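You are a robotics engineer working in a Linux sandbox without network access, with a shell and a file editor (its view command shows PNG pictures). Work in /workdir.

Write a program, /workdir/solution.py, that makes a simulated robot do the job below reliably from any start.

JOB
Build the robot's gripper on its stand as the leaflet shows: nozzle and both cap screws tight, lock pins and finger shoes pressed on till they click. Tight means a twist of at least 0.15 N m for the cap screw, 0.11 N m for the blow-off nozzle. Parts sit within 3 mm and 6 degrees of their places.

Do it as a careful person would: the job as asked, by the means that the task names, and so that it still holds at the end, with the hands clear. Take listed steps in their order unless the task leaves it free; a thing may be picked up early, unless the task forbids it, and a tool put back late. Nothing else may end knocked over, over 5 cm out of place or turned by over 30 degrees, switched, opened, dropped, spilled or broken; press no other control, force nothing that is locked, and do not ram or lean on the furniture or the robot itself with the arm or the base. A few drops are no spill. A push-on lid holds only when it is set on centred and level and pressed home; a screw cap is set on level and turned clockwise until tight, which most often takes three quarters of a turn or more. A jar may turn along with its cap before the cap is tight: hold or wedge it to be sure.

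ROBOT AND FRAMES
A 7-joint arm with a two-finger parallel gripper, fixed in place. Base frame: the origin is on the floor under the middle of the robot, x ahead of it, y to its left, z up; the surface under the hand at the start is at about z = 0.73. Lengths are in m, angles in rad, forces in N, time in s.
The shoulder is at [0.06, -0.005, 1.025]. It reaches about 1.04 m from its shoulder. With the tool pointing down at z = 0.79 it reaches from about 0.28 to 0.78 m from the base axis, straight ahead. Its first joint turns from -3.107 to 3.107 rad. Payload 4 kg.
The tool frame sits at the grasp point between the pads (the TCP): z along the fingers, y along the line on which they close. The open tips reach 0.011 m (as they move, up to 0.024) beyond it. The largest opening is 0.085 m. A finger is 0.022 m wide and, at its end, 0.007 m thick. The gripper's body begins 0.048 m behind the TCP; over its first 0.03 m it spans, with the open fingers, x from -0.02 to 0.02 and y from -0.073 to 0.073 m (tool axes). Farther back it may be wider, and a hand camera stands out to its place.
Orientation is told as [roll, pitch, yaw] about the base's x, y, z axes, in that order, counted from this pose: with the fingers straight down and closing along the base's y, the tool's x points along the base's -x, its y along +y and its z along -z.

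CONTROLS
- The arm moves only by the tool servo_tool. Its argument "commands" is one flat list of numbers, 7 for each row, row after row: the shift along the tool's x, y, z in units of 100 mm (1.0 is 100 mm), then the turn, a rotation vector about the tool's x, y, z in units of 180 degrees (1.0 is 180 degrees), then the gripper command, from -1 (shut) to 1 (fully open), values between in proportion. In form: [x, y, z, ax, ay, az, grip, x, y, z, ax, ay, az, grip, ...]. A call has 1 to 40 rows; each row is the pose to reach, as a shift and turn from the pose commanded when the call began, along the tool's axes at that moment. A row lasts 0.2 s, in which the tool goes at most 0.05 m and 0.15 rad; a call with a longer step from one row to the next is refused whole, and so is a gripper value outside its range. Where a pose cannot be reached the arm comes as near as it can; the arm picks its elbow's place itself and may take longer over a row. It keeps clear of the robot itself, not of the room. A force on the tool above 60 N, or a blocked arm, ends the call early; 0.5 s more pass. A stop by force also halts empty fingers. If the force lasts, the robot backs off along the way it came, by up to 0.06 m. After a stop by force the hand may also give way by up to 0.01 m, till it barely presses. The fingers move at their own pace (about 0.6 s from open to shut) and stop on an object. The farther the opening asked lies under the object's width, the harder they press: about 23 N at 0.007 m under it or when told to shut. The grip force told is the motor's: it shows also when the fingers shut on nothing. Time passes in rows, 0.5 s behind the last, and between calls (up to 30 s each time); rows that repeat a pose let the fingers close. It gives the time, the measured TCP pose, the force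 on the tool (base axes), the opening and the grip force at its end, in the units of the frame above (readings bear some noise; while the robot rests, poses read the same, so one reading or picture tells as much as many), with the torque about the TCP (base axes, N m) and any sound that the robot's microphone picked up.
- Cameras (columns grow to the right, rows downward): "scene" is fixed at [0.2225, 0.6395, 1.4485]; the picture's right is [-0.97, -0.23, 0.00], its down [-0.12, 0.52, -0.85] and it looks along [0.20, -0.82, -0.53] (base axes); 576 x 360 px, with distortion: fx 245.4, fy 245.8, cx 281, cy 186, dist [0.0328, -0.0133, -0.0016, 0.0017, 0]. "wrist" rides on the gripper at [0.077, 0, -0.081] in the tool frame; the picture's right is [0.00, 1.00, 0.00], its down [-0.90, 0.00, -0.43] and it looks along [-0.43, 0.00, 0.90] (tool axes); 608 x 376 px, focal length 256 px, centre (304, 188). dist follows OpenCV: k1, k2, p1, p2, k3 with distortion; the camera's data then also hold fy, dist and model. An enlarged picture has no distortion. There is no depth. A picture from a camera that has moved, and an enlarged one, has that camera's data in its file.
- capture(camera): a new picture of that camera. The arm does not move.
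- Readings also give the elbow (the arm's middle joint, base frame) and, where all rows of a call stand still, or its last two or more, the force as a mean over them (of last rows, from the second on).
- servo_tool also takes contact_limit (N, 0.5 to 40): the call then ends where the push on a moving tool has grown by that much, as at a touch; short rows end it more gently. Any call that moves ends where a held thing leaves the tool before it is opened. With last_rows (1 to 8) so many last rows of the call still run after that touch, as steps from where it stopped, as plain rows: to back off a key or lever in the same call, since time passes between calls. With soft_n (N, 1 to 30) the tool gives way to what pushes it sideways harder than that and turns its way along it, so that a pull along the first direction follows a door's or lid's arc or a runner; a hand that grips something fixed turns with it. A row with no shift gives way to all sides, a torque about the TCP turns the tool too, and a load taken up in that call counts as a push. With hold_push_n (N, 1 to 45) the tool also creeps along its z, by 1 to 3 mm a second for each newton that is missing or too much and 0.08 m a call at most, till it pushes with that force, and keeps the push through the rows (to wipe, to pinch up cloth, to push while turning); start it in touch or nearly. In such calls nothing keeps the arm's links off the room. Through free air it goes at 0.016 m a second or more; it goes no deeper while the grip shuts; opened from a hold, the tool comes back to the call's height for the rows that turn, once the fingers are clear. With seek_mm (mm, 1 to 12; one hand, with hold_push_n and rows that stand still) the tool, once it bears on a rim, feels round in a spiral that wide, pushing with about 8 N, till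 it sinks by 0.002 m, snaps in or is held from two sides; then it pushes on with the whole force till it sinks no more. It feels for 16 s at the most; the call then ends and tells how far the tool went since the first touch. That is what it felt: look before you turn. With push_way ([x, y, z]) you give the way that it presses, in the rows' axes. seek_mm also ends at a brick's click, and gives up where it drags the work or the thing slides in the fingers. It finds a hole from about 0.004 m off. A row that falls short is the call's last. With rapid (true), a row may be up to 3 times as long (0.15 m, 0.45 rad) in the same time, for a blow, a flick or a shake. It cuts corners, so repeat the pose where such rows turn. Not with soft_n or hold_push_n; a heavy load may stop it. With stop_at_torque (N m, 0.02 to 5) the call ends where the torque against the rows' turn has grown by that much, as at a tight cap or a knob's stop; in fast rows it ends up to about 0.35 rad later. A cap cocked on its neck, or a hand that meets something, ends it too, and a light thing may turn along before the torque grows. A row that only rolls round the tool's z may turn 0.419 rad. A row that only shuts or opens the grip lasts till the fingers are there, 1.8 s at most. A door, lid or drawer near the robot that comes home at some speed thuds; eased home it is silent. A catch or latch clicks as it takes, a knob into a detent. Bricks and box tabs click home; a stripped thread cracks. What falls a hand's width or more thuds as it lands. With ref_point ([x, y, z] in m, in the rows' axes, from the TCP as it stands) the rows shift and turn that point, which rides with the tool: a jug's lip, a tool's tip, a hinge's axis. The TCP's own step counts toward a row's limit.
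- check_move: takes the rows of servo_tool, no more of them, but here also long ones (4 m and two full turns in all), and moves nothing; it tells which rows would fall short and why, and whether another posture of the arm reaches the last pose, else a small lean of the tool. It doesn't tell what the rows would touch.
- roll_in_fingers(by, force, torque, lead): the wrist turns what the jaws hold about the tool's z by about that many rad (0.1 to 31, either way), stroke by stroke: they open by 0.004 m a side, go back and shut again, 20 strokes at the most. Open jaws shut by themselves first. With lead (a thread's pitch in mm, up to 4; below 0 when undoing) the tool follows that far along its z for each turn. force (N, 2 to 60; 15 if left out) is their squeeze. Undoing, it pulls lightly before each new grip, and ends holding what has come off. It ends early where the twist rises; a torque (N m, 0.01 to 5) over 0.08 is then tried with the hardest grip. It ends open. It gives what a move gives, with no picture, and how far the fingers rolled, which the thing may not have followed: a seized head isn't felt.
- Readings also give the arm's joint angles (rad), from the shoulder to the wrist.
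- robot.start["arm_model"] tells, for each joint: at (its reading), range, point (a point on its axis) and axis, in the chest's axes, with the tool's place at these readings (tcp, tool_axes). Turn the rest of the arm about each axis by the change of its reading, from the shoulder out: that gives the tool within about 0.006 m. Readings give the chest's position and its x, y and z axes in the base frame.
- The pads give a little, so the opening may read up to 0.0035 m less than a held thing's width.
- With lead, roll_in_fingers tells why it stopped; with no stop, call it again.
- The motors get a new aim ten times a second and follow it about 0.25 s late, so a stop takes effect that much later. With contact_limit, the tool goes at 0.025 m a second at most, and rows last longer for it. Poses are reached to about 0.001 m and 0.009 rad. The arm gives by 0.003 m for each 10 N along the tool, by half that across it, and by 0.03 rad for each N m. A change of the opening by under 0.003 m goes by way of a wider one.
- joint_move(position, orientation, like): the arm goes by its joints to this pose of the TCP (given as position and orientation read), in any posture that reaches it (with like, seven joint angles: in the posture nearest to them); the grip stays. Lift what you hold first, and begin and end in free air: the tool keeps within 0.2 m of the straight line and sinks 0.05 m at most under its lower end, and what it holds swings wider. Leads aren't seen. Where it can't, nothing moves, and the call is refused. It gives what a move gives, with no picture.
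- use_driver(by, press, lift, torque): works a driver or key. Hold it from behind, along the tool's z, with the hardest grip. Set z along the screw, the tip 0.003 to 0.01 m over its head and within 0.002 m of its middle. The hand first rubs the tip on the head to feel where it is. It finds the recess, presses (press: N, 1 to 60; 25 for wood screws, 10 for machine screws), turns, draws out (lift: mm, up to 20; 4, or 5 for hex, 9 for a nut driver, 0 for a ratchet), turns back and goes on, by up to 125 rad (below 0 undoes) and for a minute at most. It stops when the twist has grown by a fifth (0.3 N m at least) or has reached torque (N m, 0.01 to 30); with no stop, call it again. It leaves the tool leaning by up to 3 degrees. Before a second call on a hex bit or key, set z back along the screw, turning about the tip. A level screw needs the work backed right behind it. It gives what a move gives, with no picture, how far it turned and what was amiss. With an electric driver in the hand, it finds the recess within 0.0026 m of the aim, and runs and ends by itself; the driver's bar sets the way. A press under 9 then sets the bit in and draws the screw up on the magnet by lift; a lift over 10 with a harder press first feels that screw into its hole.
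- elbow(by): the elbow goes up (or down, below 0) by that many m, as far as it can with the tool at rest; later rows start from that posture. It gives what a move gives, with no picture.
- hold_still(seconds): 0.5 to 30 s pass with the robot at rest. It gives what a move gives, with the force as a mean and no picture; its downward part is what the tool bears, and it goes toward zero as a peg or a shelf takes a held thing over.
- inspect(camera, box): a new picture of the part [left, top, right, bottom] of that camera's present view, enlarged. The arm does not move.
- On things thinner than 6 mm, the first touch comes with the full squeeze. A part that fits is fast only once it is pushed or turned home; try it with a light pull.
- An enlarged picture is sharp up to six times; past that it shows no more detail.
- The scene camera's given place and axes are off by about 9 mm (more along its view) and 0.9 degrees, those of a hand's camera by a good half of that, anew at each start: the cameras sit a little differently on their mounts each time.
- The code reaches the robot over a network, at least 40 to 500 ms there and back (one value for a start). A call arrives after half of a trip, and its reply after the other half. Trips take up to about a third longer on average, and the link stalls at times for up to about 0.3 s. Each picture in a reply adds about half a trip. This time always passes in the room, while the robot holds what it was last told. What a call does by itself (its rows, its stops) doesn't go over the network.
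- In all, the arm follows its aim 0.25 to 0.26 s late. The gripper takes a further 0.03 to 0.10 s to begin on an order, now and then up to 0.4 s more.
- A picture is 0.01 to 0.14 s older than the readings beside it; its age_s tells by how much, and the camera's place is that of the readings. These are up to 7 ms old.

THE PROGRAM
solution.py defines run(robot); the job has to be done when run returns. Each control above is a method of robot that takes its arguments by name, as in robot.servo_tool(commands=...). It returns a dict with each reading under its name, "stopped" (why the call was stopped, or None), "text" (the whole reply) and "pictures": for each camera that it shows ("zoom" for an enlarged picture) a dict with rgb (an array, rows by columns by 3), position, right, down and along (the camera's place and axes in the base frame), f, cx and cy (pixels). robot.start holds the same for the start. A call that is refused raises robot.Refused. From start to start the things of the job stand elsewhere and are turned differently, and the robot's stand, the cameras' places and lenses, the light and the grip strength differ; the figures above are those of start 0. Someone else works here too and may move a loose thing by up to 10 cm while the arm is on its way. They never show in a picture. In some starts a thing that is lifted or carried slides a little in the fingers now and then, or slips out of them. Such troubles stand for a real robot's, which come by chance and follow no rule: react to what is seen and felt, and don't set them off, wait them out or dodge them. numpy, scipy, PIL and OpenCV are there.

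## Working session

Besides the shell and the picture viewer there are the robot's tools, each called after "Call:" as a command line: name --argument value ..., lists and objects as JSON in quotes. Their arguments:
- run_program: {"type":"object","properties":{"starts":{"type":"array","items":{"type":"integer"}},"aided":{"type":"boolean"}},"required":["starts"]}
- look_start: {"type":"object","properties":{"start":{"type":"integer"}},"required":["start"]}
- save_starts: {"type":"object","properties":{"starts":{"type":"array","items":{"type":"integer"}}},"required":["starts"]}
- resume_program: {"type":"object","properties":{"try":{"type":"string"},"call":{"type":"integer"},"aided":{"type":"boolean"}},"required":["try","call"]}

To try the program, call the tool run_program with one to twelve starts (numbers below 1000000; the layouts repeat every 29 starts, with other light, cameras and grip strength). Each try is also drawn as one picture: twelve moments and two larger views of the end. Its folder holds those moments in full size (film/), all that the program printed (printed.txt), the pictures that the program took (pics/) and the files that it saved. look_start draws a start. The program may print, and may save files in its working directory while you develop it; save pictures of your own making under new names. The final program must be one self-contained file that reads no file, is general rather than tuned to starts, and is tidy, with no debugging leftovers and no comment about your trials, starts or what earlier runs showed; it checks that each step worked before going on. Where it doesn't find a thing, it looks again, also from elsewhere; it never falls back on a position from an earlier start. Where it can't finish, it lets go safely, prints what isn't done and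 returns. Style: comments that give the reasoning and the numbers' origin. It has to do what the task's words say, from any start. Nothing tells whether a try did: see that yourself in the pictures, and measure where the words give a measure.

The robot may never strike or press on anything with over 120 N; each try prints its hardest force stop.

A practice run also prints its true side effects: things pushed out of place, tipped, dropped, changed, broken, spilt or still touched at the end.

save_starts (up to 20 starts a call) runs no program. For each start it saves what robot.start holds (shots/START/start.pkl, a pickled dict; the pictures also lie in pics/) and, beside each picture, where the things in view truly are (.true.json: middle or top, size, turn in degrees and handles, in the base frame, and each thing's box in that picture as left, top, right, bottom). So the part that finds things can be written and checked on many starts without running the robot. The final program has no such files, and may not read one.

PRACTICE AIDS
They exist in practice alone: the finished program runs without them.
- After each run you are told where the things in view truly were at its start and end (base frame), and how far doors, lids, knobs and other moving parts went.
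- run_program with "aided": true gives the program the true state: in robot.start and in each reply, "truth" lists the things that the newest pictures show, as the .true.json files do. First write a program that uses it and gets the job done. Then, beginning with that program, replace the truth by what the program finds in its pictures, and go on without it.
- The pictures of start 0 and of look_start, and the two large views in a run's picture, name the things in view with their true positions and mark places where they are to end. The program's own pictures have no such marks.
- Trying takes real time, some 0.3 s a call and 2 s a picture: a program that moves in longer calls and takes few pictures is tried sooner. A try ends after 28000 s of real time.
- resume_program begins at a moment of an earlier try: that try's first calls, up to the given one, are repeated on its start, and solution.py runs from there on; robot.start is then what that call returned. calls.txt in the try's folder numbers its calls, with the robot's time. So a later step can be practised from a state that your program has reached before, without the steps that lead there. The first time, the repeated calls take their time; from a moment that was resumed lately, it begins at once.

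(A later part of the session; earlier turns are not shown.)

Call:
run_program --starts '[203,205,207,209,211,213,216,218,220,223,227,231]'

```text
start 203: the program ran to its end; ended at 1809 s after 801 calls; force stops 0; side effects: none; picture: runs/032_start203/film.png
truly, at the start (base frame, m): adapter plate middle [0.487, -0.42, 0.737], turned 37.0 degrees; gripper body middle [0.588, -0.236, 0.756], turned 81.0 degrees; steel dowel middle [0.593, 0.122, 0.743], turned 72.0 degrees; jaw sensor middle [0.719, 0.208, 0.751], turned -109.0 degrees; gripper finger middle [0.415, -0.054, 0.758], turned 178.0 degrees; steel dowel middle [0.582, 0.342, 0.743], turned 19.0 degrees; jaw sensor middle [0.742, 0.043, 0.751], turned 175.0 degrees; gripper finger middle [0.694, -0.296, 0.758], turned -95.0 degrees; cap screw middle [0.714, 0.325, 0.735], turned -142.0 degrees; lock pin middle [0.74, 0.303, 0.747], turned 100.0 degrees; finger shoe middle [0.6, 0.261, 0.767], turned -24.0 degrees; cap screw middle [0.637, -0.078, 0.753], turned 95.0 degrees; lock pin middle [0.494, 0.068, 0.747], turned 143.0 degrees; finger shoe middle [0.627, 0.206, 0.767], turned -177.0 degrees; blow-off nozzle middle [0.653, 0.169, 0.788], turned -90.0 degrees; t-handle hex key middle [0.748, -0.235, 0.796], turned -90.0 degrees
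truly, at the end (base frame, m): adapter plate middle [0.615, -0.021, 0.777], turned -90.0 degrees; gripper body middle [0.604, -0.005, 0.81], turned -90.0 degrees; jaw sensor middle [0.582, 0.018, 0.815], turned -124.0 degrees; gripper finger middle [0.615, -0.038, 0.858], turned -90.0 degrees; jaw sensor middle [0.582, -0.03, 0.815], turned 175.0 degrees; gripper finger middle [0.615, 0.028, 0.858], turned 90.0 degrees; cap screw middle [0.615, -0.071, 0.787], turned -175.0 degrees; lock pin middle [0.615, -0.047, 0.841], turned -19.0 degrees; finger shoe middle [0.615, -0.025, 0.884], turned -90.0 degrees; cap screw middle [0.616, 0.061, 0.787], turned 117.0 degrees; lock pin middle [0.615, 0.037, 0.841], turned -142.0 degrees; finger shoe middle [0.615, 0.015, 0.884], turned -90.0 degrees; blow-off nozzle middle [0.614, -0.103, 0.815], turned -117.0 degrees; t-handle hex key middle [0.748, -0.235, 0.796], turned -90.0 degrees; leaflet middle [0.875, 0.002, 0.863], turned -90.0 degrees

start 205: the program ran to its end; ended at 1545 s after 716 calls; force stops 0; side effects: none; picture: runs/032_start205/film.png
truly, at the start (base frame, m): adapter plate middle [0.434, 0.01, 0.737], turned -135.0 degrees; gripper body middle [0.654, -0.077, 0.756], turned -123.0 degrees; steel dowel middle [0.66, 0.439, 0.743], turned -38.0 degrees; jaw sensor middle [0.663, 0.199, 0.751], turned -150.0 degrees; gripper finger middle [0.834, -0.207, 0.758], turned 51.0 degrees; steel dowel middle [0.713, 0.133, 0.743], turned -8.0 degrees; jaw sensor middle [0.513, 0.14, 0.751], turned -159.0 degrees; gripper finger middle [0.599, -0.293, 0.758], turned -131.0 degrees; cap screw middle [0.695, 0.382, 0.743], turned -96.0 degrees; lock pin middle [0.484, 0.206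, 0.747], turned -131.0 degrees; finger shoe middle [0.57, 0.333, 0.767], turned 18.0 degrees; cap screw middle [0.755, 0.33, 0.743], turned 28.0 degrees; lock pin middle [0.709, 0.2, 0.747], turned 50.0 degrees; finger shoe middle [0.562, 0.288, 0.767], turned -106.0 degrees; blow-off nozzle middle [0.653, 0.269, 0.788], turned -90.0 degrees; t-handle hex key middle [0.748, -0.135, 0.796], turned -90.0 degrees
truly, at the end (base frame, m): adapter plate middle [0.615, 0.078, 0.777], turned -91.0 degrees; gripper body middle [0.604, 0.096, 0.81], turned -90.0 degrees; jaw sensor middle [0.582, 0.071, 0.815], turned -165.0 degrees; gripper finger middle [0.615, 0.063, 0.858], turned -91.0 degrees; jaw sensor middle [0.582, 0.119, 0.815], turned -174.0 degrees; gripper finger middle [0.615, 0.128, 0.858], turned 89.0 degrees; lock pin middle [0.615, 0.137, 0.841], turned -71.0 degrees; finger shoe middle [0.615, 0.076, 0.884], turned 89.0 degrees; cap screw middle [0.616, 0.161, 0.787], turned -84.0 degrees; lock pin middle [0.615, 0.053, 0.841], turned 124.0 degrees; finger shoe middle [0.615, 0.115, 0.884], turned -90.0 degrees; blow-off nozzle middle [0.614, -0.003, 0.815], turned -116.0 degrees; t-handle hex key middle [0.748, -0.134, 0.796], turned -90.0 degrees; leaflet middle [0.916, 0.091, 0.863], turned -85.0 degrees

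start 207: the program ran to its end; ended at 248 s after 93 calls; force stops 0; side effects: none; picture: runs/032_start207/film.png
truly, at the start (base frame, m): adapter plate middle [0.351, -0.118, 0.737], turned -79.0 degrees; gripper body middle [0.61, -0.131, 0.756], turned -87.0 degrees; steel dowel middle [0.465, 0.342, 0.743], turned -29.0 degrees; jaw sensor middle [0.733, 0.392, 0.751], turned 24.0 degrees; gripper finger middle [0.527, -0.014, 0.758], turned -13.0 degrees; steel dowel middle [0.479, 0.075, 0.743], turned 149.0 degrees; jaw sensor middle [0.751, 0.162, 0.751], turned -57.0 degrees; gripper finger middle [0.663, -0.28, 0.758], turned 47.0 degrees; finger shoe middle [0.632, 0.389, 0.767], turned 27.0 degrees; cap screw middle [0.515, -0.075, 0.743], turned -21.0 degrees; lock pin middle [0.431, 0.356, 0.747], turned 60.0 degrees; finger shoe middle [0.573, 0.326, 0.767], turned 53.0 degrees; blow-off nozzle middle [0.653, 0.269, 0.788], turned -90.0 degrees
truly, at the end (base frame, m): adapter plate middle [0.351, -0.118, 0.737], turned -79.0 degrees; gripper body middle [0.61, -0.131, 0.756], turned -87.0 degrees; jaw sensor middle [0.733, 0.392, 0.751], turned 24.0 degrees; gripper finger middle [0.527, -0.014, 0.758], turned -13.0 degrees; jaw sensor middle [0.751, 0.162, 0.751], turned -57.0 degrees; gripper finger middle [0.663, -0.28, 0.758], turned 47.0 degrees; cap screw middle [0.62, 0.015, 0.753], turned -122.0 degrees; finger shoe middle [0.632, 0.389, 0.767], turned 27.0 degrees; lock pin middle [0.431, 0.356, 0.747], turned 60.0 degrees; finger shoe middle [0.573, 0.326, 0.767], turned 53.0 degrees; blow-off nozzle middle [0.653, 0.269, 0.788], turned -90.0 degrees
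Trouble with finding the things: the stand is not to be seen.
Trouble with finding the things: the stand is not to be seen.
Trouble with finding the things: the stand is not to be seen.
Trouble with finding the things: the stand is not to be seen.
Trouble with finding the things: the stand is not to be seen.
Trouble with finding the things: the stand is not to be seen.
Trouble with finding the things: the stand is not to be seen.
Trouble with finding the things: the stand is not to be seen.
Not done: finding the things, clearing the stand, mounting the plate, mounting the left dowel, mounting the right dowel, mounting the body, mounting the left screw, mounting the right screw, tightening the screws, putting the key back, mounting the nozzle, tightening the nozzle, mounting the left sensor, mounting the right sensor, mounting the left finger, mounting the right finger, mounting the left pin, mounting the right pin, mounting the left shoe, mounting the right shoe.

start 209: the program ran to its end; ended at 3157 s after 1353 calls; force stops 0; side effects: none; picture: runs/032_start209/film.png
truly, at the start (base frame, m): adapter plate middle [0.529, -0.187, 0.737], turned -178.0 degrees; gripper body middle [0.627, -0.443, 0.756], turned -25.0 degrees; steel dowel middle [0.498, 0.062, 0.743], turned 142.0 degrees; jaw sensor middle [0.605, 0.15, 0.751], turned 33.0 degrees; gripper finger middle [0.661, -0.132, 0.758], turned -103.0 degrees; steel dowel middle [0.477, 0.121, 0.743], turned 170.0 degrees; jaw sensor middle [0.568, 0.42, 0.751], turned -35.0 degrees; gripper finger middle [0.701, -0.322, 0.758], turned -114.0 degrees; cap screw middle [0.731, 0.161, 0.743], turned -151.0 degrees; lock pin middle [0.668, 0.132, 0.758], turned -111.0 degrees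; finger shoe middle [0.588, 0.218, 0.767], turned -140.0 degrees; lock pin middle [0.477, 0.452, 0.738], turned 23.0 degrees; finger shoe middle [0.623, 0.314, 0.767], turned 163.0 degrees; blow-off nozzle middle [0.653, 0.219, 0.788], turned -90.0 degrees
truly, at the end (base frame, m): adapter plate middle [0.614, 0.028, 0.777], turned -91.0 degrees; gripper body middle [0.603, 0.046, 0.81], turned -91.0 degrees; jaw sensor middle [0.581, 0.022, 0.815], turned -58.0 degrees; gripper finger middle [0.613, 0.012, 0.858], turned -92.0 degrees; jaw sensor middle [0.582, 0.07, 0.815], turned -81.0 degrees; gripper finger middle [0.615, 0.078, 0.858], turned 89.0 degrees; cap screw middle [0.616, 0.111, 0.787], turned -85.0 degrees; lock pin middle [0.615, 0.087, 0.841], turned -37.0 degrees; finger shoe middle [0.614, 0.025, 0.884], turned -92.0 degrees; lock pin middle [0.613, 0.003, 0.841], turned -126.0 degrees; finger shoe middle [0.615, 0.065, 0.884], turned 88.0 degrees; blow-off nozzle middle [0.612, -0.053, 0.815], turned -103.0 degrees; t-handle hex key middle [0.746, -0.186, 0.796], turned -90.0 degrees; leaflet middle [0.911, -0.025, 0.863], turned -85.0 degrees
Trouble with clearing the stand: the cap screw has left the fingers.
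Trouble with mounting the left dowel: the dowel has left the fingers.
Trouble with mounting the body: the gripper body has left the fingers.
Trouble with mounting the right screw: the cap screw could not be taken up.
Trouble with mounting the right finger: the finger has left the fingers.
Trouble with mounting the right finger: the finger has left the fingers.
Trouble with mounting the right finger: the finger has left the fingers.

start 211: the program ran to its end; ended at 2530 s after 1262 calls; force stops 0; side effects: none; picture: runs/032_start211/film.png
truly, at the start (base frame, m): adapter plate middle [0.68, -0.364, 0.737], turned -97.0 degrees; gripper body middle [0.713, -0.115, 0.758], turned -128.0 degrees; jaw sensor middle [0.53, 0.414, 0.751], turned -61.0 degrees; gripper finger middle [0.764, -0.44, 0.758], turned -28.0 degrees; jaw sensor middle [0.552, 0.018, 0.751], turned 105.0 degrees; gripper finger middle [0.816, -0.311, 0.758], turned 68.0 degrees; finger shoe middle [0.653, 0.32, 0.767], turned 76.0 degrees; finger shoe middle [0.707, 0.319, 0.767], turned 176.0 degrees; blow-off nozzle middle [0.703, 0.219, 0.788], turned -90.0 degrees
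truly, at the end (base frame, m): adapter plate middle [0.665, 0.029, 0.777], turned -90.0 degrees; gripper body middle [0.654, 0.045, 0.81], turned -90.0 degrees; jaw sensor middle [0.632, 0.021, 0.815], turned -106.0 degrees; gripper finger middle [0.665, 0.078, 0.858], turned 89.0 degrees; jaw sensor middle [0.632, 0.069, 0.815], turned 105.0 degrees; gripper finger middle [0.665, 0.012, 0.858], turned -91.0 degrees; cap screw middle [0.665, 0.111, 0.787], turned -49.0 degrees; lock pin middle [0.665, 0.003, 0.841], turned -163.0 degrees; finger shoe middle [0.665, 0.065, 0.884], turned 89.0 degrees; cap screw middle [0.665, -0.021, 0.787], turned -143.0 degrees; lock pin middle [0.665, 0.087, 0.841], turned -91.0 degrees; finger shoe middle [0.665, 0.025, 0.884], turned -91.0 degrees; blow-off nozzle middle [0.664, -0.053, 0.815], turned -104.0 degrees; t-handle hex key middle [0.796, -0.185, 0.796], turned -90.0 degrees; leaflet middle [0.964, 0.044, 0.863], turned -92.0 degrees
Trouble with mounting the plate: the adapter plate stays 6 mm above its place.
Trouble with tightening the screws: the key has slid to the finger tips.
Trouble with tightening the screws: the key has slid to the finger tips.
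Trouble with mounting the left finger: the finger has left the fingers.
Trouble with mounting the right shoe: the finger shoe has left the fingers.
Trouble with mounting the right shoe: the finger shoe has left the fingers.

start 213: the program ran to its end; ended at 1955 s after 794 calls; force stops 0; side effects: none; picture: runs/032_start213/film.png
truly, at the start (base frame, m): adapter plate middle [0.417, -0.321, 0.737], turned -57.0 degrees; gripper body middle [0.642, -0.266, 0.756], turned 71.0 degrees; steel dowel middle [0.695, 0.149, 0.743], turned 124.0 degrees; jaw sensor middle [0.513, 0.284, 0.751], turned -102.0 degrees; gripper finger middle [0.773, -0.196, 0.758], turned 26.0 degrees; steel dowel middle [0.634, 0.074, 0.743], turned -36.0 degrees; jaw sensor middle [0.732, 0.038, 0.751], turned 121.0 degrees; gripper finger middle [0.892, -0.363, 0.758], turned 53.0 degrees; cap screw middle [0.763, 0.007, 0.743], turned -180.0 degrees; lock pin middle [0.829, 0.229, 0.747], turned 155.0 degrees; finger shoe middle [0.555, 0.132, 0.767], turned -101.0 degrees; cap screw middle [0.637, -0.099, 0.753], turned 0.0 degrees; lock pin middle [0.729, 0.144, 0.747], turned -20.0 degrees; finger shoe middle [0.586, 0.055, 0.739], turned -167.0 degrees; blow-off nozzle middle [0.653, 0.119, 0.788], turned -90.0 degrees
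truly, at the end (base frame, m): adapter plate middle [0.615, -0.072, 0.777], turned -91.0 degrees; gripper body middle [0.604, -0.056, 0.81], turned -91.0 degrees; jaw sensor middle [0.583, -0.032, 0.815], turned -103.0 degrees; gripper finger middle [0.616, -0.023, 0.858], turned 89.0 degrees; jaw sensor middle [0.582, -0.079, 0.815], turned 121.0 degrees; gripper finger middle [0.615, -0.089, 0.858], turned -91.0 degrees; cap screw middle [0.614, -0.121, 0.787], turned -96.0 degrees; finger shoe middle [0.616, -0.036, 0.884], turned -91.0 degrees; lock pin middle [0.615, -0.098, 0.841], turned -125.0 degrees; finger shoe middle [0.615, -0.076, 0.884], turned 90.0 degrees; blow-off nozzle middle [0.614, -0.153, 0.815], turned -118.0 degrees; t-handle hex key middle [0.746, -0.286, 0.796], turned -90.0 degrees; leaflet middle [0.93, -0.055, 0.863], turned -89.0 degrees

start 216: the program ran to its end; ended at 2071 s after 978 calls; force stops 0; side effects: none; picture: runs/032_start216/film.png
truly, at the start (base frame, m): adapter plate middle [0.124, -0.696, 0.737], turned 157.0 degrees; gripper body middle [0.363, -0.298, 0.756], turned -125.0 degrees; steel dowel middle [0.707, -0.338, 0.743], turned 111.0 degrees; jaw sensor middle [0.386, -0.475, 0.761], turned 28.0 degrees; gripper finger middle [0.321, -0.456, 0.758], turned -33.0 degrees; jaw sensor middle [0.619, -0.105, 0.751], turned -20.0 degrees; gripper finger middle [0.282, -0.497, 0.758], turned 0.0 degrees; cap screw middle [0.645, -0.081, 0.743], turned 95.0 degrees; lock pin middle [0.503, -0.244, 0.756], turned -159.0 degrees; finger shoe middle [0.65, -0.199, 0.767], turned -167.0 degrees; cap screw middle [0.515, -0.466, 0.743], turned 65.0 degrees; lock pin middle [0.742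, -0.282, 0.747], turned 154.0 degrees; finger shoe middle [0.579, -0.231, 0.767], turned -108.0 degrees; blow-off nozzle middle [0.617, -0.307, 0.788], turned -135.0 degrees; t-handle hex key middle [0.398, -0.66, 0.796], turned -135.0 degrees
truly, at the end (base frame, m): adapter plate middle [0.455, -0.415, 0.777], turned -135.0 degrees; gripper body middle [0.459, -0.396, 0.81], turned -135.0 degrees; jaw sensor middle [0.46, -0.363, 0.815], turned 27.0 degrees; gripper finger middle [0.444, -0.427, 0.858], turned -135.0 degrees; jaw sensor middle [0.427, -0.397, 0.815], turned -20.0 degrees; gripper finger middle [0.49, -0.38, 0.858], turned 45.0 degrees; cap screw middle [0.42, -0.45, 0.787], turned -96.0 degrees; finger shoe middle [0.453, -0.418, 0.884], turned 45.0 degrees; lock pin middle [0.437, -0.433, 0.841], turned 57.0 degrees; finger shoe middle [0.481, -0.389, 0.884], turned -135.0 degrees; blow-off nozzle middle [0.398, -0.473, 0.815], turned -163.0 degrees; t-handle hex key middle [0.396, -0.659, 0.796], turned -135.0 degrees; leaflet middle [0.635, -0.659, 0.863], turned -127.0 degrees
Trouble with tightening the screws: the screw binds 3 mm above its seat.
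Trouble with mounting the left finger: the finger has left the fingers.
Trouble with mounting the right pin: the lock pin has left the fingers.

start 218: the program ran to its end; ended at 2181 s after 1028 calls; force stops 0; side effects: none; picture: runs/032_start218/film.png
truly, at the start (base frame, m): adapter plate middle [0.522, -0.249, 0.737], turned -120.0 degrees; gripper body middle [0.654, -0.251, 0.756], turned -96.0 degrees; steel dowel middle [0.625, 0.076, 0.753], turned -51.0 degrees; jaw sensor middle [0.776, 0.112, 0.751], turned -58.0 degrees; gripper finger middle [0.669, -0.431, 0.758], turned -73.0 degrees; steel dowel middle [0.532, -0.048, 0.743], turned 135.0 degrees; jaw sensor middle [0.604, 0.399, 0.751], turned -176.0 degrees; gripper finger middle [0.879, -0.291, 0.758], turned 45.0 degrees; cap screw middle [0.499, -0.044, 0.743], turned 30.0 degrees; lock pin middle [0.464, 0.276, 0.747], turned -148.0 degrees; finger shoe middle [0.596, 0.242, 0.767], turned -82.0 degrees; cap screw middle [0.639, -0.119, 0.753], turned -119.0 degrees; lock pin middle [0.445, 0.151, 0.747], turned 131.0 degrees; finger shoe middle [0.66, 0.226, 0.767], turned 15.0 degrees; blow-off nozzle middle [0.653, 0.169, 0.788], turned -90.0 degrees
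truly, at the end (base frame, m): adapter plate middle [0.615, -0.022, 0.777], turned -90.0 degrees; gripper body middle [0.604, -0.005, 0.81], turned -90.0 degrees; jaw sensor middle [0.582, -0.029, 0.815], turned -76.0 degrees; gripper finger middle [0.615, 0.028, 0.858], turned 90.0 degrees; jaw sensor middle [0.581, 0.019, 0.815], turned 154.0 degrees; gripper finger middle [0.615, -0.038, 0.858], turned -90.0 degrees; cap screw middle [0.615, -0.071, 0.787], turned 162.0 degrees; lock pin middle [0.615, -0.047, 0.841], turned 93.0 degrees; finger shoe middle [0.615, 0.015, 0.884], turned -90.0 degrees; finger shoe middle [0.615, -0.025, 0.884], turned -90.0 degrees; blow-off nozzle middle [0.615, -0.103, 0.815], turned -114.0 degrees; t-handle hex key middle [0.749, -0.235, 0.796], turned -90.0 degrees; leaflet middle [0.926, 0.084, 0.863], turned -97.0 degrees
Trouble with mounting the plate: the adapter plate has left the fingers.
Trouble with mounting the plate: the adapter plate has left the fingers.
Trouble with mounting the body: the gripper body has left the fingers.
Trouble with tightening the screws: the key has slid to the finger tips.

start 220: the program ran to its end; ended at 1576 s after 645 calls; force stops 0; side effects: none; picture: runs/032_start220/film.png
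truly, at the start (base frame, m): adapter plate middle [0.424, -0.052, 0.737], turned 2.0 degrees; gripper body middle [0.651, -0.22, 0.756], turned -86.0 degrees; steel dowel middle [0.582, 0.41, 0.743], turned -8.0 degrees; jaw sensor middle [0.7, 0.276, 0.751], turned -133.0 degrees; gripper finger middle [0.753, 0.094, 0.758], turned -31.0 degrees; steel dowel middle [0.582, -0.002, 0.753], turned -12.0 degrees; jaw sensor middle [0.644, 0.147, 0.751], turned -156.0 degrees; gripper finger middle [0.565, -0.36, 0.758], turned -19.0 degrees; cap screw middle [0.684, 0.08, 0.743], turned 17.0 degrees; lock pin middle [0.515, 0.232, 0.747], turned 68.0 degrees; finger shoe middle [0.648, 0.304, 0.767], turned 36.0 degrees; cap screw middle [0.5, 0.014, 0.743], turned 72.0 degrees; lock pin middle [0.542, 0.394, 0.747], turned -12.0 degrees; finger shoe middle [0.602, 0.202, 0.767], turned -125.0 degrees; blow-off nozzle middle [0.653, 0.219, 0.788], turned -90.0 degrees
truly, at the end (base frame, m): adapter plate middle [0.615, 0.029, 0.777], turned -91.0 degrees; gripper body middle [0.604, 0.045, 0.81], turned -91.0 degrees; jaw sensor middle [0.583, 0.07, 0.815], turned -134.0 degrees; gripper finger middle [0.616, 0.078, 0.858], turned 89.0 degrees; jaw sensor middle [0.582, 0.022, 0.815], turned 128.0 degrees; gripper finger middle [0.614, 0.012, 0.858], turned -91.0 degrees; cap screw middle [0.616, 0.111, 0.787], turned 98.0 degrees; lock pin middle [0.614, 0.003, 0.841], turned 157.0 degrees; finger shoe middle [0.615, 0.025, 0.884], turned 89.0 degrees; cap screw middle [0.614, -0.021, 0.787], turned -25.0 degrees; lock pin middle [0.616, 0.087, 0.841], turned -14.0 degrees; finger shoe middle [0.616, 0.065, 0.884], turned -92.0 degrees; blow-off nozzle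 middle [0.614, -0.053, 0.815], turned -103.0 degrees; t-handle hex key middle [0.748, -0.186, 0.796], turned -90.0 degrees; leaflet middle [0.923, 0.036, 0.863], turned -97.0 degrees

start 223: the program ran to its end; ended at 2391 s after 1045 calls; force stops 0; side effects: none; picture: runs/032_start223/film.png
truly, at the start (base frame, m): adapter plate middle [0.339, -0.299, 0.737], turned 47.0 degrees; gripper body middle [0.13, -0.722, 0.756], turned 144.0 degrees; steel dowel middle [0.507, -0.411, 0.753], turned -63.0 degrees; jaw sensor middle [0.467, -0.396, 0.761], turned 179.0 degrees; gripper finger middle [0.22, -0.673, 0.758], turned 149.0 degrees; steel dowel middle [0.328, -0.309, 0.742], turned 138.0 degrees; jaw sensor middle [0.331, -0.247, 0.751], turned 37.0 degrees; gripper finger middle [0.438, -0.588, 0.758], turned 94.0 degrees; cap screw middle [0.579, -0.135, 0.743], turned -164.0 degrees; lock pin middle [0.489, -0.242, 0.747], turned 34.0 degrees; finger shoe middle [0.534, -0.277, 0.767], turned 135.0 degrees; cap screw middle [0.452, -0.297, 0.743], turned 152.0 degrees; lock pin middle [0.738, -0.374, 0.747], turned 82.0 degrees; finger shoe middle [0.616, -0.26, 0.767], turned 110.0 degrees; blow-off nozzle middle [0.581, -0.342, 0.788], turned -135.0 degrees; t-handle hex key middle [0.363, -0.695, 0.796], turned -135.0 degrees
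truly, at the end (base frame, m): adapter plate middle [0.42, -0.45, 0.777], turned -136.0 degrees; gripper body middle [0.424, -0.43, 0.81], turned -136.0 degrees; jaw sensor middle [0.426, -0.398, 0.815], turned -162.0 degrees; gripper finger middle [0.455, -0.415, 0.858], turned 44.0 degrees; jaw sensor middle [0.392, -0.432, 0.815], turned 36.0 degrees; gripper finger middle [0.408, -0.461, 0.858], turned -136.0 degrees; lock pin middle [0.402, -0.468, 0.841], turned 109.0 degrees; finger shoe middle [0.418, -0.452, 0.884], turned 46.0 degrees; cap screw middle [0.384, -0.485, 0.787], turned -20.0 degrees; finger shoe middle [0.446, -0.424, 0.884], turned 45.0 degrees; blow-off nozzle middle [0.362, -0.507, 0.815], turned -162.0 degrees; t-handle hex key middle [0.361, -0.694, 0.796], turned -135.0 degrees; leaflet middle [0.571, -0.727, 0.863], turned -139.0 degrees
Trouble with mounting the left finger: the finger has left the fingers.
Trouble with mounting the left finger: the finger stays 7 mm above its place.

start 227: the program ran to its end; ended at 3563 s after 1805 calls; force stops 0; side effects: none; picture: runs/032_start227/film.png
truly, at the start (base frame, m): adapter plate middle [0.505, -0.268, 0.737], turned -174.0 degrees; gripper body middle [0.607, -0.119, 0.756], turned -63.0 degrees; steel dowel middle [0.595, 0.156, 0.743], turned -26.0 degrees; jaw sensor middle [0.789, -0.032, 0.751], turned -8.0 degrees; gripper finger middle [0.855, -0.365, 0.758], turned 167.0 degrees; steel dowel middle [0.711, 0.117, 0.743], turned 14.0 degrees; jaw sensor middle [0.73, -0.131, 0.751], turned -134.0 degrees; gripper finger middle [0.838, -0.419, 0.758], turned -50.0 degrees; cap screw middle [0.784, 0.106, 0.743], turned -9.0 degrees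; lock pin middle [0.605, 0.081, 0.747], turned 140.0 degrees; finger shoe middle [0.715, 0.254, 0.767], turned -46.0 degrees; cap screw middle [0.555, 0.203, 0.743], turned 122.0 degrees; lock pin middle [0.561, 0.376, 0.747], turned -60.0 degrees; finger shoe middle [0.669, 0.208, 0.767], turned -96.0 degrees; blow-off nozzle middle [0.753, 0.169, 0.788], turned -90.0 degrees
truly, at the end (base frame, m): adapter plate middle [0.715, -0.022, 0.777], turned -90.0 degrees; gripper body middle [0.704, -0.005, 0.81], turned -90.0 degrees; jaw sensor middle [0.682, -0.029, 0.815], turned -9.0 degrees; gripper finger middle [0.716, -0.038, 0.858], turned -90.0 degrees; jaw sensor middle [0.683, 0.019, 0.815], turned -79.0 degrees; gripper finger middle [0.715, 0.028, 0.858], turned 90.0 degrees; cap screw middle [0.715, -0.071, 0.787], turned 34.0 degrees; lock pin middle [0.715, -0.047, 0.841], turned 35.0 degrees; finger shoe middle [0.716, -0.025, 0.884], turned -90.0 degrees; cap screw middle [0.715, 0.061, 0.787], turned -179.0 degrees; lock pin middle [0.715, 0.037, 0.841], turned -14.0 degrees; finger shoe middle [0.715, 0.015, 0.884], turned -90.0 degrees; blow-off nozzle middle [0.715, -0.103, 0.815], turned -104.0 degrees; t-handle hex key middle [0.847, -0.236, 0.796], turned -91.0 degrees; leaflet middle [1.0, 0.044, 0.863], turned -102.0 degrees
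Trouble with tightening the screws: the key does not go into the screw.
Trouble with tightening the screws: the key does not go into the screw.
Trouble with tightening the screws: the key does not go into the screw.
Trouble with putting the key back: the hex key stays 22 mm above its place.
Trouble with mounting the right finger: the finger has left the fingers.

start 231: the program ran to its end; ended at 1920 s after 974 calls; force stops 0; side effects: none; picture: runs/032_start231/film.png
truly, at the start (base frame, m): adapter plate middle [0.535, -0.312, 0.737], turned -98.0 degrees; gripper body middle [0.833, -0.067, 0.756], turned -88.0 degrees; steel dowel middle [0.646, 0.342, 0.743], turned -109.0 degrees; jaw sensor middle [0.562, -0.12, 0.751], turned -105.0 degrees; gripper finger middle [0.656, -0.231, 0.758], turned 17.0 degrees; jaw sensor middle [0.603, 0.061, 0.751], turned -103.0 degrees; gripper finger middle [0.737, -0.269, 0.758], turned 81.0 degrees; cap screw middle [0.683, -0.102, 0.753], turned 157.0 degrees; lock pin middle [0.785, 0.084, 0.756], turned 115.0 degrees; finger shoe middle [0.744, 0.228, 0.767], turned -121.0 degrees; cap screw middle [0.698, -0.185, 0.735], turned 46.0 degrees; lock pin middle [0.724, 0.286, 0.756], turned -80.0 degrees; finger shoe middle [0.679, 0.133, 0.767], turned -154.0 degrees; blow-off nozzle middle [0.753, 0.119, 0.788], turned -90.0 degrees
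truly, at the end (base frame, m): adapter plate middle [0.714, -0.071, 0.777], turned -92.0 degrees; gripper body middle [0.704, -0.055, 0.81], turned -92.0 degrees; jaw sensor middle [0.562, -0.12, 0.751], turned -105.0 degrees; gripper finger middle [0.656, -0.231, 0.758], turned 17.0 degrees; jaw sensor middle [0.603, 0.061, 0.751], turned -103.0 degrees; gripper finger middle [0.737, -0.269, 0.758], turned 81.0 degrees; cap screw middle [0.716, 0.011, 0.787], turned 1.0 degrees; lock pin middle [0.785, 0.084, 0.756], turned 115.0 degrees; finger shoe middle [0.744, 0.228, 0.767], turned -121.0 degrees; cap screw middle [0.713, -0.121, 0.789], turned 95.0 degrees; lock pin middle [0.729, 0.361, 0.738], turned 177.0 degrees; finger shoe middle [0.679, 0.133, 0.767], turned -154.0 degrees; blow-off nozzle middle [0.753, 0.119, 0.788], turned -90.0 degrees; t-handle hex key middle [0.762, 0.254, 0.767], turned -87.0 degrees
Trouble with clearing the stand: the cap screw has left the fingers.
Trouble with mounting the body: the gripper body has left the fingers.
Trouble with tightening the screws: the key has slid to the finger tips.
Trouble with tightening the screws: the fingers do not get to the cap screw.
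Trouble with tightening the screws: the fingers do not get to the cap screw.
Trouble with tightening the screws: the fingers do not get to the cap screw.
Trouble with tightening the screws: the fingers do not get to the cap screw.
Trouble with tightening the screws: the fingers do not get to the cap screw.
Trouble with tightening the screws: the fingers do not get to the cap screw.
Trouble with tightening the screws: the fingers do not get to the cap screw.
Not done: tightening the screws, putting the key back, mounting the nozzle, tightening the nozzle, mounting the left sensor, mounting the right sensor, mounting the left finger, mounting the right finger, mounting the left pin, mounting the right pin, mounting the left shoe, mounting the right shoe.
```

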